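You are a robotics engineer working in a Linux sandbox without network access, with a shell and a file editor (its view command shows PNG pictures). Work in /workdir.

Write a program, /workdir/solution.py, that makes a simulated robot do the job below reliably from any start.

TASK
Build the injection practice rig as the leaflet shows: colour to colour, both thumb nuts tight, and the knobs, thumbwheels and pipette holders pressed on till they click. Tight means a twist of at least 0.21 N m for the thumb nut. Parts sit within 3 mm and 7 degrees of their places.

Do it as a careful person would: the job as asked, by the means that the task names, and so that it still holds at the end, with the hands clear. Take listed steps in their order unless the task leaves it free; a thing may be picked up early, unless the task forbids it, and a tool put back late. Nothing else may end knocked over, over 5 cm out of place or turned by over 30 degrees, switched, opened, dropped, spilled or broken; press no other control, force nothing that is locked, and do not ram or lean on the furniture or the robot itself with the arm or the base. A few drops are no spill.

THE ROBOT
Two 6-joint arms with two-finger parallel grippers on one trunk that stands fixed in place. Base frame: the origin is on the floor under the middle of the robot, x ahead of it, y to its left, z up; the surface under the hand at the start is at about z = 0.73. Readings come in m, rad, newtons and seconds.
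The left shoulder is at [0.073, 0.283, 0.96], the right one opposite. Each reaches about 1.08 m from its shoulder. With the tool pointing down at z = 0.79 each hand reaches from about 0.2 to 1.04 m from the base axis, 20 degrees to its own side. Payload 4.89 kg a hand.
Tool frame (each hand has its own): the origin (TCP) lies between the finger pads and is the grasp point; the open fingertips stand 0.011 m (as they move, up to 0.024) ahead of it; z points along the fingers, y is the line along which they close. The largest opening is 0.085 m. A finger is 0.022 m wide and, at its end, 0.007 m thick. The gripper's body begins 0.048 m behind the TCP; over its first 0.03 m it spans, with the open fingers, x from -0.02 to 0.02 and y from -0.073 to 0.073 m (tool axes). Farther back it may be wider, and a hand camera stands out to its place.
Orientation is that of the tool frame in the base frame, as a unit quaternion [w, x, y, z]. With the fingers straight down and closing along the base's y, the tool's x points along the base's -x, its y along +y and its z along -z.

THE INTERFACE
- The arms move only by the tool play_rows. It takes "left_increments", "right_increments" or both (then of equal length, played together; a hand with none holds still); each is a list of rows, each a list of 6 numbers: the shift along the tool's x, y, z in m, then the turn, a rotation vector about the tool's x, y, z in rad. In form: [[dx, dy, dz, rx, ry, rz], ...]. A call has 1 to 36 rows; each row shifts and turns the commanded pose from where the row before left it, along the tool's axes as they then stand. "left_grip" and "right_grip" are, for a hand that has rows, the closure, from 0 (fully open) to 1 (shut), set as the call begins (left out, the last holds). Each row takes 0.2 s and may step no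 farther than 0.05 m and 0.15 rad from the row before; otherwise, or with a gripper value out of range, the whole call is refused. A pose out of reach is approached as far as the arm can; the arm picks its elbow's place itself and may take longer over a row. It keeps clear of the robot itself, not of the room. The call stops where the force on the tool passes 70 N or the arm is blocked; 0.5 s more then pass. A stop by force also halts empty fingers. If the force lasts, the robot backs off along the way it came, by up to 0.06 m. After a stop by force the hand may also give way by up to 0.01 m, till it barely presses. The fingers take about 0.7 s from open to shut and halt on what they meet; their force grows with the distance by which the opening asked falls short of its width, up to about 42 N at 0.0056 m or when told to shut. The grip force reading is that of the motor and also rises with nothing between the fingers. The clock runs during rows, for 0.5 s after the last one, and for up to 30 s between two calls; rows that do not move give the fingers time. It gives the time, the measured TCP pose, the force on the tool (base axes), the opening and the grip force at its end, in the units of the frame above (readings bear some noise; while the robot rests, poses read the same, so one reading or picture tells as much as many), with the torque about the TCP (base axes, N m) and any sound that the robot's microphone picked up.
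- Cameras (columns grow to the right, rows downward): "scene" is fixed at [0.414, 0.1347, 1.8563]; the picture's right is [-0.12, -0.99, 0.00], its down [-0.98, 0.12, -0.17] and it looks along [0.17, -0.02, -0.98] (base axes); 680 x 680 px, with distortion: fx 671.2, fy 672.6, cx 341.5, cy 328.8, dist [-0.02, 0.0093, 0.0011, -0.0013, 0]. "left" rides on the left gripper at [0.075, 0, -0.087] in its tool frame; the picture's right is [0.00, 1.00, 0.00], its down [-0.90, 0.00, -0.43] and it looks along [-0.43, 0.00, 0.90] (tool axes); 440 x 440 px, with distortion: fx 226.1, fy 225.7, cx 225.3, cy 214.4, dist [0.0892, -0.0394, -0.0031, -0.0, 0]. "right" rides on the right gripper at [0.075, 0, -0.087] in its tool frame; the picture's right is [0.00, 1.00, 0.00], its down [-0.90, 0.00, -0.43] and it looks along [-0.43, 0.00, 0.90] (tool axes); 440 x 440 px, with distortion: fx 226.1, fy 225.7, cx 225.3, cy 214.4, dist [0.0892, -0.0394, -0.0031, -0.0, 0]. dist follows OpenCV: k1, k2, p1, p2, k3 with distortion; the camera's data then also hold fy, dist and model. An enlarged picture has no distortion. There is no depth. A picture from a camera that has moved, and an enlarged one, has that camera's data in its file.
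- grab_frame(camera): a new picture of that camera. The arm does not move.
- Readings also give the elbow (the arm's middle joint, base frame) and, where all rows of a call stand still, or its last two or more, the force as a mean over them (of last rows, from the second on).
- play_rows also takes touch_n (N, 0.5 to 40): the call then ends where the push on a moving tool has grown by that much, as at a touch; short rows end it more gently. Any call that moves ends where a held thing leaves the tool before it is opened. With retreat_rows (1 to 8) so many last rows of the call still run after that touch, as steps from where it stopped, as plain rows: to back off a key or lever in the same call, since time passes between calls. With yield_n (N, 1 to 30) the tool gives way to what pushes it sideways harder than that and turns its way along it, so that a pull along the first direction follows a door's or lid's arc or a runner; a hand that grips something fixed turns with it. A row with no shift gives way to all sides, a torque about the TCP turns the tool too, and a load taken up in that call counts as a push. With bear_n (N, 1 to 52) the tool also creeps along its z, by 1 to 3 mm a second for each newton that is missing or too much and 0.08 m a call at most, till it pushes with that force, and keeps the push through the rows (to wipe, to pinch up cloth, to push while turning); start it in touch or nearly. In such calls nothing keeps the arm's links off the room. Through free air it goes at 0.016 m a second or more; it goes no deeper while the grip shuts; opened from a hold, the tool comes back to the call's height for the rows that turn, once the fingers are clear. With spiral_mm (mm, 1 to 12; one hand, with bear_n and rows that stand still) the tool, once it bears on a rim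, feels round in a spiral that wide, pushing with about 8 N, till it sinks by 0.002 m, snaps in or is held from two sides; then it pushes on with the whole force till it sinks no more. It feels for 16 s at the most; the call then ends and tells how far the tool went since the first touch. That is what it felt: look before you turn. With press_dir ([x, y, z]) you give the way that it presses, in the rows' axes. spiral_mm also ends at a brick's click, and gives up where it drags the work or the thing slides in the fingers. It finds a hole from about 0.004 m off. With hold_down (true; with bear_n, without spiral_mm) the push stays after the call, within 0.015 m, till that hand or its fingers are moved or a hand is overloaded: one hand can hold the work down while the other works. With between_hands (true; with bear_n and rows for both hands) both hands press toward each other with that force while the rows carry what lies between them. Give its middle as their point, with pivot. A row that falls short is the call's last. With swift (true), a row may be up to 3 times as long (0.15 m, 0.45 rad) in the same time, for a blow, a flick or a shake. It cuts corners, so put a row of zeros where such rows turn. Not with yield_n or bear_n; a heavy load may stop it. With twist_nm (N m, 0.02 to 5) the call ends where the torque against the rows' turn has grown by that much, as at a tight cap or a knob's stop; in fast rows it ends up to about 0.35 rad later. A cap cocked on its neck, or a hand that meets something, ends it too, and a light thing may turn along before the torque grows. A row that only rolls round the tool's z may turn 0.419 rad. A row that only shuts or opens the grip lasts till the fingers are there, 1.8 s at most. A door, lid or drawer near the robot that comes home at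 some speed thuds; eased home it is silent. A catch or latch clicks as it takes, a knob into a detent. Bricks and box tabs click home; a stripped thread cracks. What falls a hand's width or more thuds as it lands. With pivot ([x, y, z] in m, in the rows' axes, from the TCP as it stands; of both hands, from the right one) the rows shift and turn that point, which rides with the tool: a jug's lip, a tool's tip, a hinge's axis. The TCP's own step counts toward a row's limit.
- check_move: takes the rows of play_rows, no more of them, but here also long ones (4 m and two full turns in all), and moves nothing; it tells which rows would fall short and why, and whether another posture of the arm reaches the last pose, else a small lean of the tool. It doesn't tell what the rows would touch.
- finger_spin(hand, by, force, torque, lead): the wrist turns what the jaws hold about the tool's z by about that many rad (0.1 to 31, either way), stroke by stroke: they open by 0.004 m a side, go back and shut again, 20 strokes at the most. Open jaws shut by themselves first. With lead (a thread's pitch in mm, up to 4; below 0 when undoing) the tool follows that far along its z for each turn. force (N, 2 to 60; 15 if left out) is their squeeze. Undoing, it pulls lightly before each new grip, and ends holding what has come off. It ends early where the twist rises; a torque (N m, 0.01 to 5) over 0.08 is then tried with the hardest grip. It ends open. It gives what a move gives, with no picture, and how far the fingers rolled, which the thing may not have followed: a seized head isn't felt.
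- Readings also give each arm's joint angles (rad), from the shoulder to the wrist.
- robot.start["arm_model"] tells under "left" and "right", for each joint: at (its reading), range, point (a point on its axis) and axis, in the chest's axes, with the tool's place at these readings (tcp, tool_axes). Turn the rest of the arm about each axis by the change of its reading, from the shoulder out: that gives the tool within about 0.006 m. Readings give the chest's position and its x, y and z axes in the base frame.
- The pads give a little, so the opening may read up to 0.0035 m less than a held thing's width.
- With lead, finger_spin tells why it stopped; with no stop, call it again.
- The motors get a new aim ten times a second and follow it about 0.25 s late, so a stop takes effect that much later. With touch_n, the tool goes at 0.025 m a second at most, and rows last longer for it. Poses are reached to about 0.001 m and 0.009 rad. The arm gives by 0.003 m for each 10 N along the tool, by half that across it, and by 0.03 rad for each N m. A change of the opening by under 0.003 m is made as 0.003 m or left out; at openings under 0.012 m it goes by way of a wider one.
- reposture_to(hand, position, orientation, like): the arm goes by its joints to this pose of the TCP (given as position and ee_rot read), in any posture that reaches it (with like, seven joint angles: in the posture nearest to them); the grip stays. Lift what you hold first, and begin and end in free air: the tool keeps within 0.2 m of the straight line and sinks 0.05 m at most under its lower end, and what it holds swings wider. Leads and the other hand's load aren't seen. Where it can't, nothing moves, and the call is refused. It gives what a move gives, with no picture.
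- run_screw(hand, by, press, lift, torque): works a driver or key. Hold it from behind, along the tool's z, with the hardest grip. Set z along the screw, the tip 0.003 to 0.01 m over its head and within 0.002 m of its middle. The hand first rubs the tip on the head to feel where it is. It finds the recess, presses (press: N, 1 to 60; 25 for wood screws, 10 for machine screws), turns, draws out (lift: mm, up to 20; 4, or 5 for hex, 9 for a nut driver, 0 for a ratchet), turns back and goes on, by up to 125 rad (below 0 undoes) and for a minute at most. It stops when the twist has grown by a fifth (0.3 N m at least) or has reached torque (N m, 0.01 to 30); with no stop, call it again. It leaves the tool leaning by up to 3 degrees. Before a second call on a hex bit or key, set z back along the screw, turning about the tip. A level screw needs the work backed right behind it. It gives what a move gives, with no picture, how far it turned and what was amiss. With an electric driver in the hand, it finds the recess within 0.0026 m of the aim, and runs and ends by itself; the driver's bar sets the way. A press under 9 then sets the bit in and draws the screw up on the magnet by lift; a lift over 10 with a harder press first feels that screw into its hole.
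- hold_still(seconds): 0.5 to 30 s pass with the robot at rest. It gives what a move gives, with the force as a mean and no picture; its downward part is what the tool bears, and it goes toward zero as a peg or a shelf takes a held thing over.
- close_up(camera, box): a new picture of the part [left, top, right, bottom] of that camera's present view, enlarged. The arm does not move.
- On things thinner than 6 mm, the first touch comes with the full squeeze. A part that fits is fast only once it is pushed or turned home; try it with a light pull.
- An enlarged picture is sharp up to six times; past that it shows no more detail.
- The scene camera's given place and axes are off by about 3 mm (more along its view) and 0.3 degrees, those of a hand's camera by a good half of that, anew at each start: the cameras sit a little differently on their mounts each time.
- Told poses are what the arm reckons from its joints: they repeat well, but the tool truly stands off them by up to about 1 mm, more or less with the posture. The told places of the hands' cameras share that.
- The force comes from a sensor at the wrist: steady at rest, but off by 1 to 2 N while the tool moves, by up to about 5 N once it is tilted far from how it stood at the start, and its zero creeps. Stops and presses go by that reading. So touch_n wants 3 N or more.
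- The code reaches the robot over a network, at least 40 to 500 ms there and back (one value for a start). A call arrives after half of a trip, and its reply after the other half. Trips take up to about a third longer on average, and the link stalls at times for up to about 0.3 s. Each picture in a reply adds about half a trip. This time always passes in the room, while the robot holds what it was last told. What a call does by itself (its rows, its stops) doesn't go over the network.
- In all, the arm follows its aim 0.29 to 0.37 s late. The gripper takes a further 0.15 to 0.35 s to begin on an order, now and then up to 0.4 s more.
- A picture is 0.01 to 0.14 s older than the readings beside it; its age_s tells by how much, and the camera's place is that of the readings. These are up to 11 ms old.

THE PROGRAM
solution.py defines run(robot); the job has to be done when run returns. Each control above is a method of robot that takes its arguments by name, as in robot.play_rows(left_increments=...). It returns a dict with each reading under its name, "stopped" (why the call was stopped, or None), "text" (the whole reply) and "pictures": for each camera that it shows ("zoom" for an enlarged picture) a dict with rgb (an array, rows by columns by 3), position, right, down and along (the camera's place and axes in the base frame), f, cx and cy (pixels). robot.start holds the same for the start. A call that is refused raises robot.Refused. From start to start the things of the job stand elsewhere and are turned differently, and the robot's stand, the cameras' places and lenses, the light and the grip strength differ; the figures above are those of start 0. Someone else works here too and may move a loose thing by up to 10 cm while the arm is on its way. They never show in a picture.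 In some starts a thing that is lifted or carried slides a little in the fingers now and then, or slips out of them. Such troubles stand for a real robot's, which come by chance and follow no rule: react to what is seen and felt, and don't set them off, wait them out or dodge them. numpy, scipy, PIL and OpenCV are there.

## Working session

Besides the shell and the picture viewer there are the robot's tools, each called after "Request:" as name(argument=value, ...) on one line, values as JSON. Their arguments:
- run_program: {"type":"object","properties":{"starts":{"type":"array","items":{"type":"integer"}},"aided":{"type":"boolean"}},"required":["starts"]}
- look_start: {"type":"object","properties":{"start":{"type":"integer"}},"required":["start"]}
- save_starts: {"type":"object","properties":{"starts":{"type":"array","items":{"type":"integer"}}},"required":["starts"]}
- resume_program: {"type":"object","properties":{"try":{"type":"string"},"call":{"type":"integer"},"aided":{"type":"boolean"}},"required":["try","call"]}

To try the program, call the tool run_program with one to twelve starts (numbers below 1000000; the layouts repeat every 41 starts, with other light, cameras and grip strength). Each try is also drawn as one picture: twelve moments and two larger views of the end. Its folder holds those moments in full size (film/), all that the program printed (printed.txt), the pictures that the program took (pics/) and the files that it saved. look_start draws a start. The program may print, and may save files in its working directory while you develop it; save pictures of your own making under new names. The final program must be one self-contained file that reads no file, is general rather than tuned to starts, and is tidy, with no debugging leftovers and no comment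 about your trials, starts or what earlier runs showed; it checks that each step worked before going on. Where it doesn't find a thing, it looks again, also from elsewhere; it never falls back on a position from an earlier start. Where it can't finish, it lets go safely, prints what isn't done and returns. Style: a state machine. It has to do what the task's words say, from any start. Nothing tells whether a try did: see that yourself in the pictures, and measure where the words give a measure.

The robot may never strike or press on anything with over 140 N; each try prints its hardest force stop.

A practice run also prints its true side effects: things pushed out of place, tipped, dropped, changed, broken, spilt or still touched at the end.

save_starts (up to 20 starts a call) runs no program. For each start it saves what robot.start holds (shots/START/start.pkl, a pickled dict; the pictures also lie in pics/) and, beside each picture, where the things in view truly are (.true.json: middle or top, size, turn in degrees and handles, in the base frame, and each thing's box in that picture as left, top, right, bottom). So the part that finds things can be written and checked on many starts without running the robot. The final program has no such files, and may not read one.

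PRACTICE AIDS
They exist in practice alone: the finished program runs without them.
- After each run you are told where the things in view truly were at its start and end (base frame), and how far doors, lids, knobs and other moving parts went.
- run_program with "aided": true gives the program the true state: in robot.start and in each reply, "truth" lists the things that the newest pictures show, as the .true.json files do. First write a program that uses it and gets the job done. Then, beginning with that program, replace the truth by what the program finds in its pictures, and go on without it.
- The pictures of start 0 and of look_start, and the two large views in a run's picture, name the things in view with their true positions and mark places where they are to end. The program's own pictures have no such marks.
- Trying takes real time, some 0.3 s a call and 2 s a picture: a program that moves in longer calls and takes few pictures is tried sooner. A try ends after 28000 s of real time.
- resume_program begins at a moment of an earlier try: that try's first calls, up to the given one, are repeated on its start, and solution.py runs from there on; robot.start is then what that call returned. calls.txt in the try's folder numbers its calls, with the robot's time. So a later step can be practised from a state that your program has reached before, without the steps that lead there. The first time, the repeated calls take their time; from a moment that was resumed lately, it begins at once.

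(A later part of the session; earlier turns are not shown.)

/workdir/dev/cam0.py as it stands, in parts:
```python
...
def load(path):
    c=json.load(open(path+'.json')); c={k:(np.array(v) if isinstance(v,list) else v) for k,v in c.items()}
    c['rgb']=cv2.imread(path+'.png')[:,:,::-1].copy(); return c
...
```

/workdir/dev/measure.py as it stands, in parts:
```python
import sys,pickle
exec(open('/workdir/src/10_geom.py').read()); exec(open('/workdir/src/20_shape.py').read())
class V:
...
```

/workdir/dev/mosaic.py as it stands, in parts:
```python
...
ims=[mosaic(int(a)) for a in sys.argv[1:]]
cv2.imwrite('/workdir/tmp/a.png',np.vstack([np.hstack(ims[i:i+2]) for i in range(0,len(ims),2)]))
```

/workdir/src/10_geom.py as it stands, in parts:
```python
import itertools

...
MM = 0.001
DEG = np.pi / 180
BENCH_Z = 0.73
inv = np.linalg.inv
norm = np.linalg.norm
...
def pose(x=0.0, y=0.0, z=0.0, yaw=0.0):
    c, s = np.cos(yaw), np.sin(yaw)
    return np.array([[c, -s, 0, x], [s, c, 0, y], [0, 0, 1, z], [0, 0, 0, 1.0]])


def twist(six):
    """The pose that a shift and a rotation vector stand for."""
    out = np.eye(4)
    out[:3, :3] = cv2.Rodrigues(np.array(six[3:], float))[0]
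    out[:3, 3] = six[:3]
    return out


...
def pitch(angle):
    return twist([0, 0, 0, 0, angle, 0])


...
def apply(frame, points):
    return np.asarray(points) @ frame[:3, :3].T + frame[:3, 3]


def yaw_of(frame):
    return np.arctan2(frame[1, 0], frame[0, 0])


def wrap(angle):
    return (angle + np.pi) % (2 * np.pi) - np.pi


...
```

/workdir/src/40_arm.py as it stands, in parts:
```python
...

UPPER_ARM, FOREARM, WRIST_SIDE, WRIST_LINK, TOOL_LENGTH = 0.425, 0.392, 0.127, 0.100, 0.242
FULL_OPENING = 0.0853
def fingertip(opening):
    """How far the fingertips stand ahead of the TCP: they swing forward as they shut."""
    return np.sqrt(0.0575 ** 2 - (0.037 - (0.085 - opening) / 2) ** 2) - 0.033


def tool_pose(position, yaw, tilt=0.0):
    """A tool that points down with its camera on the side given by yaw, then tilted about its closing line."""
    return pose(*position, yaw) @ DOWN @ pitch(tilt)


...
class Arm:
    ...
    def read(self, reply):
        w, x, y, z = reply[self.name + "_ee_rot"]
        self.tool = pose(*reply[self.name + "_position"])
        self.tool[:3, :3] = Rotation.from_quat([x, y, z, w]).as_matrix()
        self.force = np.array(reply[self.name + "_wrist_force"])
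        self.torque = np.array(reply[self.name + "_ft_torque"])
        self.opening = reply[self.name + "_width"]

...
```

```bash
cd /workdir && cat > src/20_shape.py <<'E'


# ---------------------------------------------------------------- shapes

class Shape:
    """A rigid thing as edges, round rods, solids and coloured spots. It is built in mm, with z up from its foot."""

    def __init__(self, step=2.0):
        self.step = step
        self.points, self.tangents = np.zeros((0, 3)), np.zeros((0, 3))
        self.marks = np.zeros(0, int)
        self.rods, self.solids, self.spots = [], [], []
        self.skin = np.zeros((0, 3))
        self.radius = 0.0

    def add(self, points, tangents, mark):
        self.points = np.vstack([self.points, points * MM])
        self.tangents = np.vstack([self.tangents, tangents])
        self.marks = np.r_[self.marks, [mark] * len(points)].astype(int)

    def along(self, a, b):
        a, b = np.array(a, float), np.array(b, float)
        count = max(2, int(norm(b - a) / self.step + 0.37))
        return a + np.outer((np.arange(count) + 0.5) / count, b - a), (b - a) / norm(b - a)

    def line(self, a, b, mark=0):
        points, way = self.along(a, b)
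        self.add(points, np.tile(way, (len(points), 1)), mark)

    def rectangle(self, x0, x1, y0, y1, z, mark=0):
        corners = [(x0, y0, z), (x1, y0, z), (x1, y1, z), (x0, y1, z)]
        for a, b in zip(corners, corners[1:] + corners[:1]):
            self.line(a, b, mark)

    def circle(self, x, y, z, radius, mark=0):
        count = max(20, int(2 * np.pi * radius / self.step + 0.37))
        a = np.arange(count) * 2 * np.pi / count
        self.add(np.c_[x + radius * np.cos(a), y + radius * np.sin(a), z + 0 * a],
                 np.c_[-np.sin(a), np.cos(a), 0 * a], mark)

    def rod(self, a, b, radius):
        points, way = self.along(a, b)
        self.rods.append((points * MM, way, radius * MM))

    def solid(self, is_round, middle, half, slant, grain):
        """A box or an upright drum, slanted about its y axis, with points spread over its surface."""
        frame, half = pose(*np.multiply(middle, MM)) @ pitch(slant), np.abs(half) * MM
        grid = np.stack(np.meshgrid(*[np.linspace(-1, 1, int(2 * h / MM / grain) + 2) for h in half]), -1).reshape(-1, 3)
        grid = grid[np.abs(grid).max(1) > 0.999]
        if is_round:
            grid[:, :2] /= np.maximum(norm(grid[:, :2], axis=1, keepdims=True), 1)
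        self.solids.append((is_round, inv(frame), half))
        self.skin = np.vstack([self.skin, apply(frame, grid * half)])
        self.radius = norm(self.skin[:, :2], axis=1).max()

    def box(self, x0, x1, y0, y1, z0, z1, slant=0.0):
        low, high = np.array([x0, y0, z0]), np.array([x1, y1, z1])
        self.solid(False, (low + high) / 2, (high - low) / 2, slant, 4 * self.step)

    def drum(self, x, y, radius, z0, z1, slant=0.0):
        self.solid(True, (x, y, (z0 + z1) / 2), (radius, radius, (z1 - z0) / 2), slant, 4 * self.step)

    def spot(self, colour, points):
        self.spots.append((colour, np.array(points, float) * MM))

    def outline(self, eye):
        """Edge points, their tangents and their marks, as seen from a place in the shape's own frame."""
        points, tangents, marks = [self.points], [self.tangents], [self.marks]
        for axis, way, radius in self.rods:
            out = eye - axis[0]
            out = out - way * (out @ way)
            near = min(radius / max(norm(out), 1e-6), 1.0)
            out /= max(norm(out), 1e-6)
            for side in (1, -1):
                points.append(axis + radius * (near * out + side * np.sqrt(1 - near ** 2) * np.cross(way, out)))
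                tangents.append(np.tile(way, (len(axis), 1)))
                marks.append(np.zeros(len(axis), int))
        return np.vstack(points), np.vstack(tangents), np.concatenate(marks)

    def hides(self, eye, points, grow):
        """Which of the points lie behind one of the solids, these grown by so much."""
        hidden = np.zeros(len(points), bool)
        for is_round, inward, half in self.solids:
            start, ray, half = apply(inward, eye), (points - eye) @ inward[:3, :3].T + 1e-12, half + grow
            a, b = (-half - start) / ray, (half - start) / ray
            enter, leave = np.maximum(np.minimum(a, b).max(1), 0), np.minimum(np.maximum(a, b).min(1), 1)
            if is_round:
                square = (ray[:, :2] ** 2).sum(1)
                middle = -ray[:, :2] @ start[:2] / square
                chord = np.sqrt(np.maximum(middle ** 2 - (start[:2] @ start[:2] - half[0] ** 2) / square, 0))
                enter, leave = np.maximum(enter, middle - chord), np.minimum(leave, middle + chord)
            hidden |= enter < leave
        return hidden

    def distance(self, points):
        """How far the nearest of the points is from the solids; below zero inside."""
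        least = 1.0
        for is_round, inward, half in self.solids:
            local = np.abs(apply(inward, points))
            if is_round:
                local[:, 0], local[:, 1] = np.hypot(local[:, 0], local[:, 1]), 0
            out = local - half
            least = min(least, (norm(np.maximum(out, 0), axis=1) + np.minimum(out.max(1), 0)).min())
        return least


def around(radius, z, count=8, x=0.0, y=0.0):
    return [(x + radius * np.cos(a), y + radius * np.sin(a), z) for a in np.arange(count) * 2 * np.pi / count]
E
cat > src/25_kit.py <<'E'


# ---------------------------------------------------------------- the things of the kit and of the room, in mm

WIDE_HOLE, NARROW_HOLE = 1, 2
SIDES = {"teal": -1, "red": 1}


def block(length, width, height, colour, bevel=0.2, holes=()):
    shape = Shape()
    x, y = length / 2, width / 2
    shape.rectangle(-x + bevel, x - bevel, -y + bevel, y - bevel, height)
    shape.rectangle(-x, x, -y, y, 0)
    for corner in itertools.product((-x, x), (-y, y)):
        shape.line((*corner, 1), (*corner, height - 1))
    shape.box(-x, x, -y, y, 0, height)
    for (hole_x, hole_y, radius), mark in zip(holes, (WIDE_HOLE, NARROW_HOLE)):
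        shape.circle(hole_x, hole_y, height, radius, mark)
    shape.spot(colour, list(itertools.product((4 - x, 0, x - 4), (4 - y, y - 4), [height])))
    return shape


def puck(radius, height, colour, top):
    shape = Shape()
    shape.circle(0, 0, height, top)
    shape.circle(0, 0, 0.5, radius)
    shape.rod((0, 0, 2), (0, 0, height - 2), radius)
    shape.drum(0, 0, radius, 0, height - 0.5)
    shape.spot(colour, around(radius - 4, height))
    return shape


def add_pin(shape, x, y, radius, foot, top):
    shape.circle(x, y, top, radius - 0.95)
    shape.rod((x, y, foot + 1), (x, y, top - 2), radius)
    shape.drum(x, y, radius, foot, top - 1)


def base_shape():
    shape = Shape(4.0)
    shape.rectangle(-161.7, 161.7, -69.7, 69.7, 15.2)
    shape.box(-161.7, 161.7, -69.7, 69.7, 0, 15.2)
    shape.circle(0, 30, 23.6, 35.86)
    shape.circle(0, 30, 23.6, 29.5)
    shape.circle(0, 30, 15.2, 35.9)
    shape.drum(0, 30, 35.86, 15, 23.6)
    shape.spot("black", around(32.5, 23, 8, 0, 30))
    for colour, side in SIDES.items():
        for radius, z in ((15.4, 29.5), (11.46, 29.5), (15.4, 15.2)):
            shape.circle(70 * side, -42, z, radius)
        shape.drum(70 * side, -42, 15.4, 15, 29.5)
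        shape.rectangle(103 * side, 147 * side, -62.6, -49.7, 15.6)
        shape.rectangle(100 * side, 150 * side, -46.1, -42.1, 15.6)
        add_pin(shape, 140 * side, 30, 4, 20, 93)
        add_pin(shape, 120 * side, 30, 3, 20, 79.1)
        shape.spot(colour, [(x * side, y, 15.6) for x in (106, 125, 144) for y in (-61, -44)])
    return shape


def insert_shape():
    shape = puck(29, 14, "grey", 28.8)
    shape.circle(0, 0, 14, 19.7)
    shape.circle(0, 0, 11, 14.9)
    return shape


def dish_shape():
    shape = Shape()
    shape.circle(0, 0, 12, 18.9)
    shape.drum(0, 0, 19, 0, 12)
    shape.spot("pink", around(9, 12, 12))
    return shape


def coarse_shape(colour):
    side = SIDES[colour]
    shape = block(50, 70, 22, colour, holes=[(9 * side, 17, 4.7), (-11 * side, 17, 3.83)])
    add_pin(shape, 9 * side, -19, 4, 22, 31)
    return shape


def gold_shape():
    shape = block(70, 24, 12, "gold", holes=[(21, 0, 4.6), (1, 0, 3.7)])
    shape.rectangle(-26, -20, -3, 3, 18.5)
    shape.rectangle(-24.85, -21.15, -1.85, 1.85, 20)
    shape.box(-26, -20, -3, 3, 12, 18.5)
    return shape


def wheel_shape():
    shape = puck(16.8, 16, "black", 16)
    shape.circle(0, 0, 16, 8.95)
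    return shape


def barrel_shape(colour):
    shape = Shape()
    for z, radius in ((0.5, 10.9), (21.6, 10.9), (40, 10.9), (46, 10.15)):
        shape.circle(0, 0, z, radius)
    shape.rod((0, 0, 2), (0, 0, 44), 10.9)
    shape.drum(0, 0, 10.9, 0, 45.3)
    add_pin(shape, 0, 0, 4, 46, 55)
    shape.spot(colour, around(11, 26, 12) + around(11, 35, 12))
    return shape


def holder_shape(colour):
    """The block with the pipette that slants down through it towards +x."""
    shape = block(40, 18, 16, colour, bevel=0.25)
    slant = 37 * DEG
    for first, last, radius in ((-17, -4, 2), (-26, -20, 2.9), (24, 55, 2), (60, 66, 3), (68, 94, 0.8)):
        a, b = (np.array([4 + d * np.cos(slant), 0, 16 - d * np.sin(slant)]) for d in (first, last))
        if radius > 1:
            shape.rod(a, b, radius)
        shape.solid(True, (a + b) / 2, (radius, radius, (last - first) / 2), np.pi / 2 + slant, 6)
    return shape


def rack_shape():
    shape = Shape(4.0)
    shape.rectangle(-125, 125, -20, 20, 3)
    shape.box(-125, 125, -20, 20, 0, 3)
    for side in SIDES.values():
        shape.box(95 * side, 121 * side, -13, 13, 0, 58)
    return shape


def bench_shape():
    """The work place, from the yellow line's front end; x runs to the back and y to the left."""
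    shape = Shape(12.0)
    shape.line((0, -200, 0), (0, 800, 0))
    shape.line((0, 800, 0), (800, 800, 0))
    for y in (-5, 5):
        shape.line((5, y, 0), (795, y, 0))
    shape.spot("gold", [(x, 0, 0) for x in range(10, 800, 20)])
    return shape


def leaflet_shape():
    """The leaflet on its stand, from the middle of its lower edge; it leans back along x."""
    shape = Shape(8.0)
    shape.line((0, -211, 2), (0, 211, 2))
    for y in (-211, 211):
        shape.line((0, y, 2), (154, y, 259))
    shape.solid(False, (79, 0, 129), (2, 211, 151), np.arctan2(154, 259), 200)
    shape.box(0, 160, -211, 211, 0, 3)
    return shape


class Kind:
    """A sort of thing. Its face is the height at which it is looked for; turn is the yaw after which it looks the same."""

    def __init__(self, name, shape, face, turn, cell=1.5):
        self.name, self.shape, self.face, self.turn, self.cell = name, shape, face * MM, turn * DEG, cell * MM


BENCH = Kind("bench", bench_shape(), 0, 360, 6)
LEAFLET = Kind("leaflet", leaflet_shape(), 0, 360, 4)
BASE = Kind("base", base_shape(), 17, 360, 4)
RACK = Kind("rack", rack_shape(), 3, 180, 3)
INSERT = Kind("stage insert", insert_shape(), 13, 0)
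DISH = Kind("dish", dish_shape(), 13, 0)
RISER = Kind("riser", block(44, 26, 14, "grey", 0.4, [(10, 0, 4.88), (-10, 0, 3.99)]), 13, 180)
FINE = Kind("fine drive", block(48, 36, 18, "black", 0.2, [(10, 0, 4.96), (-10, 0, 4.03)]), 17, 180)
GOLD = Kind("gold arm", gold_shape(), 13, 360)
NUT = Kind("thumb nut", puck(14.8, 16, "grey", 14), 17, 0)
KNOB = Kind("knob", puck(11.8, 18, "blue", 11.4), 17, 0)
WHEEL = Kind("thumbwheel", wheel_shape(), 17, 0)
COARSE = {c: Kind(c + " coarse drive", coarse_shape(c), 22, 360) for c in SIDES}
BARREL = {c: Kind(c + " barrel", barrel_shape(c), 46, 0) for c in SIDES}
HOLDER = {c: Kind(c + " pipette holder", holder_shape(c), 16, 180) for c in SIDES}
E
cat > src/30_vision.py <<'E'


# ---------------------------------------------------------------- pictures

HUES = {"red": 30, "gold": 80, "teal": 200, "blue": 253, "pink": -20}


def likeness(rgb, colour):
    """How well pixels match a named colour, from 0 to 1."""
    red, green, blue = np.moveaxis(rgb, -1, 0)
    value = np.maximum(np.maximum(red, green), blue)
    a, b = (red - green) / (value + 10), ((red + green) / 2 - blue) / (value + 10)
    vivid = np.clip((np.hypot(a, b) - 0.16) / 0.12, 0, 1)
    if colour == "grey":
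        return (1 - vivid) * np.clip((value - 50) / 30, 0, 1)
    if colour == "black":
        return (1 - vivid) * np.clip((140 - value) / 50, 0, 1)
    return vivid * np.clip((30 - np.abs(wrap(np.arctan2(b, a) - HUES[colour] * DEG)) / DEG) / 12, 0, 1)


def camera_pose(picture):
    frame = pose(*picture["position"])
    frame[:3, :3] = Rotation.from_matrix(np.stack([picture[k] for k in ("right", "down", "along")], 1)).as_matrix()
    return frame


def sample(image, pixels):
    pixels = pixels.astype(np.float32)
    return cv2.remap(image, pixels[..., 0], pixels[..., 1], cv2.INTER_LINEAR, borderMode=cv2.BORDER_REPLICATE)


class View:
    """An undistorted picture, the place of its camera, and the shapes that rode in front of it."""

    def __init__(self, picture, arm=None, riders=()):
        self.told, self.arm, self.riders = camera_pose(picture), arm, list(riders)
        self.f, self.centre = picture["f"], np.array([picture["cx"], picture["cy"]])
        self.image = cv2.GaussianBlur(picture["rgb"].astype(np.float32), (0, 0), 0.7)
        self.size = len(self.image)
        self.cache = {}

    @property
    def camera(self):
        return self.told @ self.arm.correction if self.arm else self.told

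    def project(self, points):
        seen = apply(inv(self.camera), points)
        depth = np.maximum(seen[:, 2], 1e-3)
        return seen[:, :2] / depth[:, None] * self.f + self.centre, depth

    def rays(self, pixels):
        return np.concatenate([(pixels - self.centre) / self.f, np.ones(pixels.shape[:-1] + (1,))], -1)

    def shows(self, points, shape, frame, blockers):
        """Which of a shape's points are in the picture and hidden by nothing."""
        eye = self.camera[:3, 3]
        world = apply(frame, points)
        pixels, depth = self.project(world)
        shown = (depth > 0.02) & (pixels > 5).all(1) & (pixels < self.size - 6).all(1)
        screens = [(shape, frame, -0.00015)] + [(s, f, 0.0005) for s, f in [*self.riders, *blockers] if s is not shape or f is not frame]
        for screen, place, grow in screens:
            if not shown.any():
                break
            inward = inv(place)
            shown[shown] = ~screen.hides(apply(inward, eye), apply(inward, world[shown]), grow)
        return shown

    def edges(self, shape, frame, reach, blockers):
        """Seeks the picture's edge within reach of each edge point of a shape.

        Gives the points, the way in which they would move across their edges (pixels per m), the offsets
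        found (pixels), the clearness of each edge (0 to 1), the points' marks and the picture's scale.
        """
        camera = self.camera
        points, tangents, marks = shape.outline(apply(inv(frame), camera[:3, 3]))
        shown = self.shows(points, shape, frame, blockers)
        if shown.sum() < 4:
            return None
        points, tangents = apply(frame, points[shown]), tangents[shown] @ frame[:3, :3].T
        pixels, depth = self.project(points)
        along = self.project(points + 1e-4 * tangents)[0] - pixels
        along /= norm(along, axis=1, keepdims=True) + 1e-12
        across = np.c_[-along[:, 1], along[:, 0]]
        scale = self.f / np.median(depth)
        span = int(max(2, np.ceil(reach * scale)))
        steps = np.arange(-span - 2, span + 3)
        line = pixels[:, None] + steps[:, None] * across[:, None]
        profile = sum(sample(self.image, line + k * along[:, None]) for k in (-1.5, 0, 1.5)) / 3
        slope = norm(profile[:, 2:] - profile[:, :-2], axis=2) / (profile.mean((1, 2))[:, None] + 25)
        a, b, c = slope[:, :-2], slope[:, 1:-1], slope[:, 2:]
        merit = np.where((b >= a) & (b > c), b / (b + 0.15), 0) * np.exp(-(steps[2:-2] / (span + 1)) ** 2)
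        best = np.arange(len(merit)), merit.argmax(1)
        a, b, c = a[best], b[best], c[best]
        offset = np.clip(steps[2:-2][best[1]] + 0.5 * (a - c) / np.minimum(a - 2 * b + c, -1e-6), -span - 1, span + 1)
        clear = np.clip((b - 0.025) / 0.07, 0, 1) * (merit[best] > 0) * (1 - (offset / (span + 1)) ** 2) ** 2
        ways = np.c_[across * self.f, -(across * (pixels - self.centre)).sum(1)] / depth[:, None] @ camera[:3, :3].T
        return points, ways, offset, clear, marks[shown], scale

    def field(self, name, cell):
        """One feature for the search, smoothed to a cell's width and halved in size."""
        if name not in self.cache:
            self.cache[name] = self.feature(name)
        ray = self.camera[:3, :3] @ self.rays(np.full(2, self.size / 2))
        width = max(0.4 * cell * self.f * max(-ray[2], 0.3) / (self.camera[2, 3] - BENCH_Z), 0.5)
        smooth = cv2.GaussianBlur(self.cache[name], (0, 0), width)
        return smooth * (5 * width) if name == "edges" else smooth

    def feature(self, name):
        half = (self.size // 2,) * 2
        if name == "open":
            grid = np.stack(np.meshgrid(*[(np.arange(44) + 0.5) * self.size / 44] * 2), -1).reshape(-1, 2)
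            far, eye = apply(self.camera, self.rays(grid)), self.camera[:3, 3]
            hidden = far[:, 2] > eye[2] - 0.3
            for shape, frame in self.riders:
                hidden |= shape.hides(apply(inv(frame), eye), apply(inv(frame), far), 0.001)
            return cv2.resize((~hidden).reshape(44, 44).astype(np.float32), half)
        if name != "edges":
            return likeness(cv2.resize(self.image, half, interpolation=cv2.INTER_AREA), name)
        smooth = cv2.GaussianBlur(self.image, (0, 0), 0.7)
        gx, gy = cv2.Sobel(smooth, -1, 1, 0, scale=0.25), cv2.Sobel(smooth, -1, 0, 1, scale=0.25)
        xx, xy, yy = (gx * gx).sum(2), (gx * gy).sum(2), (gy * gy).sum(2)
        strength = np.sqrt(xx + yy) / (smooth.mean(2) + 25)
        angle = 0.5 * np.arctan2(2 * xy, xx - yy)
        across = np.stack([np.cos(angle), np.sin(angle)], -1)
        grid = np.stack(np.meshgrid(*[np.arange(self.size, dtype=np.float32)] * 2), -1)
        crest = (strength >= sample(strength, grid + across)) & (strength > sample(strength, grid - across))
        normal = np.dstack([across * self.f, -(across * (grid - self.centre)).sum(2)]) @ self.camera[:2, :3].T
        double = 2 * np.arctan2(normal[..., 1], normal[..., 0])
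        amount = crest * np.clip((strength - 0.015) / 0.08, 0, 1)
        edges = np.dstack([amount * np.cos(double), amount * np.sin(double)]).astype(np.float32)
        return cv2.resize(edges, half, interpolation=cv2.INTER_AREA)


# ---------------------------------------------------------------- finding and measuring

class Layer:
    """Several views laid over each other on one level plane, as a square map in which shapes are sought."""

    def __init__(self, views, middle, half, cell):
        self.views, self.cell = views, cell
        self.size = 2 * int(half / cell) + 1
        self.corner = np.array(middle) - np.array([1, 1, 0]) * (self.size // 2) * cell
        self.maps = {}

    def map(self, name):
        if name not in self.maps:
            total, weights = 0.0, 1e-3
            for view in self.views:
                inward = inv(view.camera)
                lens = np.array([[view.f, 0, view.centre[0] - 0.5], [0, view.f, view.centre[1] - 0.5], [0, 0, 2]])
                warp = lens @ np.c_[inward[:3, :2] * self.cell, apply(inward, self.corner)]
                weight, value = (cv2.warpPerspective(view.field(n, self.cell), warp, (self.size, self.size),
                                                     flags=cv2.INTER_LINEAR | cv2.WARP_INVERSE_MAP) for n in ("open", name))
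                weight = weight[..., None] ** 2
                total, weights = total + weight * np.atleast_3d(value), weights + weight
            mean = total / weights
            self.maps[name] = mean / np.maximum(norm(mean, axis=2, keepdims=True), 1)
        return self.maps[name]

    def search(self, kind, count, yaws=None):
        """The likeliest poses of a kind whose face lies in this layer."""
        shape = kind.shape
        on_face = (np.abs(shape.points[:, 2] - kind.face) < 1.7 * self.cell) & (np.abs(shape.tangents[:, 2]) < 0.1)
        keep = np.flatnonzero(on_face)[::max(1, on_face.sum() // 60)]
        points, headings = shape.points[keep], np.arctan2(shape.tangents[keep, 1], shape.tangents[keep, 0])
        spots = [(c, p) for c, group in shape.spots for p in group if abs(p[2] - kind.face) < 1.7 * self.cell]
        extent = norm(points[:, :2], axis=1).max()
        margin = int(extent / self.cell) + 2

        def padded(image, share):
            return np.pad((image * share * 20000).astype(np.int16), margin)

        edges = self.map("edges")
        share = (0.65 if spots else 1.0) / len(points)
        bins = [padded(-edges[..., 0] * np.cos(a) - edges[..., 1] * np.sin(a), share) for a in np.arange(8) * np.pi / 4]
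        colours = {c: padded(self.map(c)[..., 0], 0.35 / len(spots)) for c in {c for c, _ in spots}}
        if yaws is None:
            yaws = np.linspace(0, kind.turn, int(kind.turn * extent / (2 * self.cell)) + 1, endpoint=False)
        best, best_yaw = np.zeros((self.size, self.size), np.int16), np.zeros((self.size, self.size), np.float32)
        for yaw in yaws:
            score = np.zeros_like(best)
            images = [bins[i] for i in np.rint((headings + yaw) * 8 / np.pi).astype(int) % 8] + [colours[c] for c, _ in spots]
            cells = np.rint(apply(pose(yaw=yaw), [*points, *(p for _, p in spots)]) / self.cell).astype(int) + margin
            for image, (x, y, _) in zip(images, cells):
                score += image[y:y + self.size, x:x + self.size]
            best_yaw[score > best] = yaw
            np.maximum(best, score, out=best)
        found = []
        for _ in range(count):
            y, x = np.unravel_index(best.argmax(), best.shape)
            if best[y, x] > 4000:
                found.append((pose(*(self.corner + (x * self.cell, y * self.cell, -kind.face)), best_yaw[y, x]), best[y, x] / 20000))
            cv2.circle(best, (int(x), int(y)), 6, 0, -1)
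        return found


def fit(views, shape, frame, spread, reaches, blockers=(), axes=None):
    """Moves a shape till its edges lie on those of the views. Spread tells, in mm and degrees about the axes, how far it may be off."""
    axes = frame if axes is None else axes
    stiffness = np.diag(1 / (np.array(spread) * np.repeat([MM, DEG], 3)) ** 2)
    change, moved = np.zeros(6), frame
    for reach in reaches:
        normal, pull = stiffness.copy(), -stiffness @ change
        for view in views:
            seen = view.edges(shape, moved, reach * MM, blockers)
            if seen:
                slopes, offset, weight = equations(seen, axes)
                normal += slopes.T @ (slopes * weight[:, None])
                pull += slopes.T @ (weight * offset)
        change = change + np.linalg.solve(normal, pull)
        moved = axes @ twist(change) @ inv(axes) @ frame
    return moved


def equations(seen, axes):
    """For edges that were seen: how they move with a shift and turn about the axes, how far they are off, and their weights."""
    points, ways, offset, clear, _, scale = seen
    ways = ways @ axes[:3, :3]
    return np.c_[ways, np.cross(apply(inv(axes), points), ways)], offset, clear / (1.0 + (0.00015 * scale) ** 2)


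def agreement(views, shape, frame, blockers=(), reach=0.6):
    """How well the views bear a pose out: by its edges, by its colours (both 0 to 1), and how many edge points showed."""
    clear, colours = [[]], [[]]
    for view in views:
        seen = view.edges(shape, frame, reach * MM, blockers)
        if seen:
            clear.append(seen[3])
            for colour, points in shape.spots:
                points = points[view.shows(points, shape, frame, blockers)]
                if len(points):
                    colours.append(likeness(sample(view.image, view.project(apply(frame, points))[0][None])[0], colour))
    clear, colours = np.concatenate(clear), np.concatenate(colours)
    return clear.sum() / (len(clear) + 5), (colours.sum() + 0.05) / (len(colours) + 0.1), len(clear)
E
cat > dev/core.py <<'E'
import sys,pickle,glob,time
for _f in sorted(glob.glob('/workdir/src/*.py')):
    if _f.split('/')[-1][:2] <= globals().get('UPTO','45'): exec(compile(open(_f).read(),_f,'exec'))
def overlay(view,items,size=660,blockers=()):
    im=cv2.resize(np.clip(view.image,0,255).astype(np.uint8)[:,:,::-1],(size,size),interpolation=cv2.INTER_CUBIC); k=size/view.size
    for shape,frame in items:
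        s=view.edges(shape,frame,0.0006,blockers)
        if s:
            for p,c in zip(view.project(s[0])[0],s[3]):
                q=(p+0.5)*k-0.5
                cv2.circle(im,tuple((q*16).astype(int).tolist()),16,(0,255,0) if c>0.4 else (255,0,255),-1,cv2.LINE_AA,4)
    return im
def sheet(ims,cols,name='/workdir/tmp/a.png'):
    ims=list(ims)
    while len(ims)%cols: ims.append(ims[0]*0)
    cv2.imwrite(name,np.vstack([np.hstack(ims[i:i+cols]) for i in range(0,len(ims),cols)]))
E
python - <<'E'
import re
s=open('/workdir/src/40_arm.py').read()
s=s.replace("0.425, 0.392, 0.127,","0.425, 0.392, 0.134,")
s=s.replace('''def tool_pose(''','''@functools.lru_cache(maxsize=None)
def hand_shape(opening):
    """The gripper with its camera in the tool frame, for an opening in whole mm."""
    shape = Shape(1.6)
    tip, gap = fingertip(opening * MM) / MM, opening / 2
    for side in (1, -1):
        shape.box(-11, 11, side * gap, side * (gap + 7.5), tip - 19, tip)
        shape.box(-12, 12, side * gap, side * (gap + 15), tip - 38, tip - 19)
    shape.step = 3.0
    for side in (1, -1):
        shape.box(-19.5, 19.5, side * (gap + 2), side * (gap + 31), tip - 58, tip - 38)
    shape.box(-20, 20, -gap / 2 - 52, gap / 2 + 52, -95, -48)
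    shape.drum(0, 0, 40, -135, -66)
    return shape


def tool_pose(''',1)
open('/workdir/src/40_arm.py','w').write(s)
s=open('/workdir/src/10_geom.py').read()
s=s.replace("import itertools","import functools\nimport itertools")
open('/workdir/src/10_geom.py','w').write(s)
E
cat > dev/t_search.py <<'E'
exec(open('/workdir/dev/core.py').read())
NAMES={'riser block':RISER,'fine drive':FINE,'gold holder arm':GOLD,'teal coarse drive':COARSE['teal'],'red coarse drive':COARSE['red'],'teal injector barrel':BARREL['teal'],'red injector barrel':BARREL['red'],'round stage insert':INSERT,'practice dish':DISH,'thumb nut':NUT,'blue drive knob':KNOB,'black injector thumbwheel':WHEEL,'injection rig base':BASE}
for n in sys.argv[1:]:
    d=pickle.load(open(f'/workdir/runs/007_start{n}/log.pkl','rb')); t0=time.time()
    views=[View(l['pic'],None,[(hand_shape(85),l['tool'])]) for l in d['log'] if l['tag']=='survey']
    layers={}
    print('start',n)
    for kind in list(dict.fromkeys(NAMES.values()))+[RACK,*HOLDER.values()]:
        z=kind.face+(0.06 if kind in HOLDER.values() else 0); key=(z,kind.cell)
        if key not in layers: layers[key]=Layer(views,(0.7,0.2,BENCH_Z+z),0.48,kind.cell)
        out=[]
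        for fr,sc in layers[key].search(kind,4):
            fr=fit(views,kind.shape,fr,(3,3,1.5,0.1,0.1,5),(2.5,1.5,1,1))
            e,c,k=agreement(views,kind.shape,fr,reach=1.0)
            tr=[np.hypot(*(fr[:2,3]-t['centre'][:2]))*1000 for t in d['start']['truth'] if NAMES[t['name']] is kind]
            out.append(f"{'*%.0f'%min(tr) if tr and min(tr)<8 else '  '} {sc:.2f}/{e:.2f}/{c:.2f}")
        print(f'{kind.name[:12]:12}',' | '.join(out))
    print(time.time()-t0)
E
python dev/t_search.py 0 13
```

```text
start 0
riser        *3 0.77/0.77/0.99 | *3 0.62/0.68/1.00 |    0.57/0.48/0.99 |    0.55/0.47/0.91
fine drive   *2 0.71/0.85/0.99 | *3 0.61/0.66/0.80 |    0.51/0.51/0.99 |    0.51/0.35/0.99
gold arm     *3 0.73/0.91/1.00 | *3 0.51/0.58/0.81 |    0.49/0.57/0.66 |    0.48/0.48/0.82
teal coarse  *2 0.82/0.94/1.00 | *7 0.46/0.43/0.68 |    0.45/0.68/0.00 |    0.43/0.35/0.77
red coarse d *3 0.86/0.88/1.00 |    0.42/0.25/0.70 |    0.42/0.24/0.64 |    0.41/0.81/0.00
teal barrel     0.80/0.65/0.00 |    0.79/0.43/0.00 | *2 0.79/0.81/0.76 |    0.61/0.43/0.00
red barrel   *3 0.80/0.65/0.55 |    0.79/0.43/0.00 |    0.79/0.81/0.00 |    0.61/0.43/0.00
stage insert *2 0.80/0.64/0.99 |    0.58/0.27/0.99 |    0.58/0.21/0.99 |    0.56/0.40/1.00
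dish         *3 0.53/0.88/0.00 |    0.43/0.69/0.00 |    0.42/0.59/0.00 |    0.32/0.55/0.00
thumb nut    *2 0.83/0.71/0.84 |    0.80/0.73/1.00 |    0.66/0.45/0.83 |    0.63/0.48/0.99
knob            0.85/0.84/1.00 | *2 0.82/0.87/0.99 | *8 0.56/0.41/0.99 |    0.51/0.70/0.01
thumbwheel   *2 0.64/0.74/0.70 |    0.61/0.61/0.74 |    0.52/0.49/1.00 |    0.52/0.41/0.99
base         *0 0.71/0.67/0.91 |    0.39/0.17/0.00 |    0.35/0.15/0.25 |    0.34/0.18/0.17
rack            0.83/0.61/0.50 |    0.65/0.50/0.50 |    0.63/0.53/0.50 |    0.63/0.55/0.50
teal pipette    0.68/0.60/1.00 |    0.61/0.54/1.00 |    0.61/0.53/1.00 |    0.60/0.24/0.99
red pipette     0.65/0.22/1.00 |    0.61/0.30/0.99 |    0.60/0.32/0.99 |    0.59/0.25/0.99
14.123368263244629
start 13
riser        *3 0.79/0.87/1.00 | *3 0.72/0.86/0.99 |    0.61/0.47/1.00 |    0.60/0.45/1.00
fine drive   *4 0.77/0.83/1.00 | *3 0.74/0.93/0.99 |    0.64/0.56/0.83 |    0.57/0.45/0.99
gold arm     *2 0.74/0.95/0.92 | *2 0.64/0.77/0.87 | *7 0.53/0.58/0.87 |    0.49/0.53/0.70
teal coarse  *2 0.81/0.94/0.99 |    0.43/0.33/0.88 | *7 0.41/0.36/0.75 |    0.41/0.37/0.34
red coarse d *2 0.80/0.91/0.99 |    0.45/0.80/0.01 | *8 0.42/0.38/0.57 |    0.42/0.36/0.71
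teal barrel     0.77/0.64/0.00 |    0.65/0.74/0.00 |    0.56/0.42/0.00 |    0.54/0.57/0.00
red barrel      0.77/0.64/0.00 | *2 0.65/0.74/0.69 |    0.56/0.42/0.00 |    0.54/0.57/0.29
stage insert *3 0.77/0.61/1.00 |    0.60/0.24/0.99 | *6 0.58/0.44/1.00 |    0.55/0.15/1.00
dish         *2 0.64/0.90/0.36 |    0.44/0.48/0.00 |    0.39/0.64/0.00 |    0.37/0.58/0.00
thumb nut    *4 0.87/0.80/1.00 |    0.68/0.64/1.00 |    0.66/0.56/0.69 |    0.64/0.42/0.98
knob         *3 0.90/0.87/1.00 |    0.79/0.72/0.95 |    0.50/0.43/0.76 |    0.48/0.45/0.76
thumbwheel      0.76/0.77/0.83 | *3 0.57/0.63/0.69 |    0.53/0.27/0.99 |    0.53/0.32/0.99
base         *2 0.74/0.71/0.77 |    0.43/0.21/0.00 |    0.35/0.17/0.10 |    0.33/0.21/0.00
rack            0.88/0.85/0.50 |    0.70/0.68/0.50 |    0.69/0.72/0.50 |    0.64/0.70/0.50
teal pipette    0.67/0.50/0.88 |    0.63/0.44/0.99 |    0.63/0.26/0.99 |    0.63/0.49/0.99
red pipette     0.72/0.79/1.00 |    0.62/0.26/0.99 |    0.61/0.44/0.99 |    0.60/0.39/0.99
13.360353946685791
```

```bash
cd /workdir && python - <<'E'
s=open('/workdir/src/25_kit.py').read()
s=s.replace('shape.spot("pink", around(9, 12, 12))','shape.spot("pink", around(9, 4, 12))')
open('/workdir/src/25_kit.py','w').write(s)
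s=open('/workdir/src/30_vision.py').read()
s=s.replace("if abs(p[2] - kind.face) < 1.7 * self.cell]","if abs(p[2] - kind.face) < 0.01]")
s=s.replace("extent = norm(points[:, :2], axis=1).max()","extent = norm(shape.points[:, :2], axis=1).max()")
open('/workdir/src/30_vision.py','w').write(s)
E
cat >> dev/core.py <<'E'
def undist(p):
    K=np.array([[p['f'],0,p['cx']],[0,p['fy'],p['cy']],[0,0,1]]); K2=K.copy();K2[1,1]=K[0,0]
    q=dict(p); q['rgb']=cv2.undistort(p['rgb'],K,np.array(p['dist'],float),None,K2); return q
def toolof(s,h):
    w,x,y,z=s[h+'_ee_rot']; T=pose(*s[h+'_position']); T[:3,:3]=Rotation.from_quat([x,y,z,w]).as_matrix(); return T
E
cat > dev/t_bench.py <<'E'
exec(open('/workdir/dev/core.py').read())
ims=[];B={}
for n in range(26):
    s=pickle.load(open(f'/workdir/shots/{n}/start.pkl','rb')); t0=time.time()
    views=[View(undist(s['pictures']['scene']))]+[View(undist(s['pictures'][h]),None,[(hand_shape(85),toolof(s,h))]) for h in ('left','right')]
    out=[]
    for fr,sc in Layer(views,(0.55,0.15,BENCH_Z),0.8,BENCH.cell).search(BENCH,3,np.arange(-20,20,0.7)*DEG):
        fr=fit(views,BENCH.shape,fr,(10,10,0.1,0.01,0.01,1),(10,6,4,4))
        out.append((sc,agreement(views,BENCH.shape,fr,reach=6),fr))
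    fr=out[0][2]; B[n]=fr; b=apply(inv(fr),s['truth'][0]['centre'])
    P=apply(inv(fr),[t['centre'] for t in s['truth'][1:]])
    print(n,[(round(float(o[0]),2),np.round(o[1][:2],2).tolist()) for o in out[:2]],fr[:2,3].round(3),round(yaw_of(fr)/DEG,1),'base',b[:2].round(3),'parts',P.min(0)[:2].round(3),P.max(0)[:2].round(3),round(time.time()-t0,1))
    ims.append(overlay(views[0],[(BENCH.shape,fr)],330))
sheet(ims[:24],6); pickle.dump(B,open('/workdir/tmp/bench.pkl','wb'))
E
python dev/t_bench.py
```

```text
Traceback (most recent call last):
  File "/workdir/dev/t_bench.py", line 10, in <module>
    fr=out[0][2]; B[n]=fr; b=apply(inv(fr),s['truth'][0]['centre'])
                                           ~^^^^^^^^^
KeyError: 'truth'
```

```bash
cd /workdir && ls shots/0 shots/0/pics; cat >> dev/core.py <<'E'
def truth_of(n):
    import json
    out={}
    for f in glob.glob(f'/workdir/shots/{n}/pics/*.true.json'):
        j=json.load(open(f)); j=j if isinstance(j,list) else j.get('things',j)
        for t in j: out[(t['name'],tuple(t['centre']))]=t
    return sorted(out.values(),key=lambda t:t['name']!='injection rig base')
E
sed -i "s/t0=time.time()$/t0=time.time(); s['truth']=truth_of(n)/" dev/t_bench.py; python dev/t_bench.py
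```

```text
shots/0:
pics
start.pkl

shots/0/pics:
000_left.json
000_left.png
000_left.true.json
000_right.json
000_right.png
000_right.true.json
000_scene.json
000_scene.png
000_scene.true.json
0 [(0.72, [0.84, 0.86]), (0.57, [0.66, 0.83])] [ 0.312 -0.215] 0.8 base [0.248 0.335] parts [0.118 0.032] [0.6   0.756] 0.4
1 [(0.67, [0.83, 1.0]), (0.56, [0.82, 0.96])] [ 0.322 -0.12 ] 5.2 base [0.333 0.372] parts [0.125 0.038] [0.632 0.708] 0.3
2 [(0.64, [0.68, 0.65]), (0.48, [0.54, 0.6])] [ 0.344 -0.224] 2.7 base [0.34  0.347] parts [0.108 0.027] [0.567 0.752] 0.3
3 [(0.74, [0.91, 0.97]), (0.59, [0.74, 0.89])] [ 0.413 -0.22 ] -1.1 base [0.328 0.37 ] parts [0.159 0.029] [0.63  0.748] 0.3
4 [(0.71, [0.91, 0.94]), (0.61, [0.81, 0.88])] [ 0.296 -0.208] 5.3 base [0.321 0.371] parts [0.108 0.019] [0.615 0.718] 0.3
5 [(0.76, [0.92, 0.94]), (0.61, [0.78, 0.88])] [ 0.281 -0.185] 5.2 base [0.335 0.378] parts [0.106 0.022] [0.502 0.774] 0.3
6 [(0.74, [0.8, 0.93]), (0.64, [0.68, 0.88])] [ 0.425 -0.212] 5.7 base [0.336 0.355] parts [0.089 0.035] [0.624 0.763] 0.3
7 [(0.67, [0.91, 0.92]), (0.53, [0.79, 0.87])] [ 0.366 -0.222] -1.3 base [0.326 0.385] parts [ 0.105 -0.007] [0.522 0.744] 0.4
8 [(0.71, [0.81, 0.96]), (0.59, [0.73, 0.89])] [ 0.291 -0.153] 0.5 base [0.346 0.369] parts [0.108 0.047] [0.532 0.742] 0.3
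9 [(0.72, [0.8, 0.85]), (0.57, [0.63, 0.79])] [ 0.406 -0.238] 1.3 base [0.353 0.419] parts [0.169 0.03 ] [0.563 0.775] 0.3
10 [(0.72, [0.86, 0.97]), (0.69, [0.8, 0.92])] [ 0.344 -0.187] -6.2 base [0.327 0.371] parts [ 0.134 -0.008] [0.595 0.735] 0.3
11 [(0.72, [0.82, 0.87]), (0.56, [0.65, 0.86])] [ 0.318 -0.222] 1.6 base [0.331 0.371] parts [0.083 0.041] [0.537 0.733] 0.3
12 [(0.55, [0.71, 0.55]), (0.48, [0.49, 0.58])] [ 0.396 -0.264] -6.8 base [0.329 0.362] parts [0.09  0.055] [0.613 0.714] 0.3
13 [(0.63, [0.75, 0.77]), (0.53, [0.62, 0.71])] [ 0.376 -0.226] -0.4 base [0.33  0.361] parts [0.123 0.029] [0.653 0.732] 0.5
14 [(0.63, [0.71, 0.84]), (0.54, [0.62, 0.81])] [ 0.475 -0.149] 7.4 base [0.343 0.378] parts [ 0.092 -0.032] [0.523 0.736] 0.5
15 [(0.71, [0.79, 0.93]), (0.56, [0.65, 0.87])] [ 0.259 -0.241] -5.8 base [0.329 0.371] parts [0.139 0.023] [0.592 0.703] 0.5
16 [(0.68, [0.71, 0.83]), (0.54, [0.61, 0.84])] [ 0.352 -0.222] -0.4 base [0.343 0.368] parts [ 0.118 -0.02 ] [0.544 0.745] 0.5
17 [(0.7, [0.64, 0.74]), (0.59, [0.62, 0.56])] [ 0.278 -0.262] -2.1 base [0.339 0.408] parts [0.082 0.068] [0.605 0.761] 0.5
18 [(0.73, [0.84, 0.89]), (0.61, [0.72, 0.84])] [ 0.324 -0.228] 1.5 base [0.337 0.368] parts [0.106 0.049] [0.564 0.744] 0.5
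19 [(0.72, [0.75, 0.9]), (0.61, [0.62, 0.91])] [ 0.305 -0.163] 2.0 base [0.198 0.41 ] parts [0.184 0.062] [0.607 0.744] 0.5
20 [(0.73, [0.89, 0.85]), (0.62, [0.77, 0.81])] [ 0.289 -0.246] 1.2 base [0.34  0.366] parts [0.079 0.092] [0.556 0.749] 0.5
21 [(0.64, [0.8, 0.8]), (0.57, [0.65, 0.76])] [ 0.345 -0.234] -1.1 base [0.198 0.396] parts [ 0.148 -0.049] [0.618 0.7  ] 0.5
22 [(0.64, [0.67, 0.89]), (0.59, [0.69, 0.8])] [ 0.381 -0.099] 5.2 base [0.312 0.384] parts [0.135 0.048] [0.573 0.762] 0.5
23 [(0.66, [0.72, 0.47]), (0.53, [0.64, 0.52])] [ 0.305 -0.184] 4.6 base [0.332 0.365] parts [0.096 0.042] [0.456 0.756] 0.5
24 [(0.74, [0.95, 0.98]), (0.62, [0.79, 0.99])] [ 0.337 -0.25 ] -2.2 base [0.343 0.374] parts [ 0.109 -0.037] [0.638 0.763] 0.4
25 [(0.71, [0.83, 0.98]), (0.65, [0.75, 0.94])] [ 0.309 -0.175] 6.8 base [0.328 0.369] parts [ 0.132 -0.033] [0.52  0.753] 0.4
```

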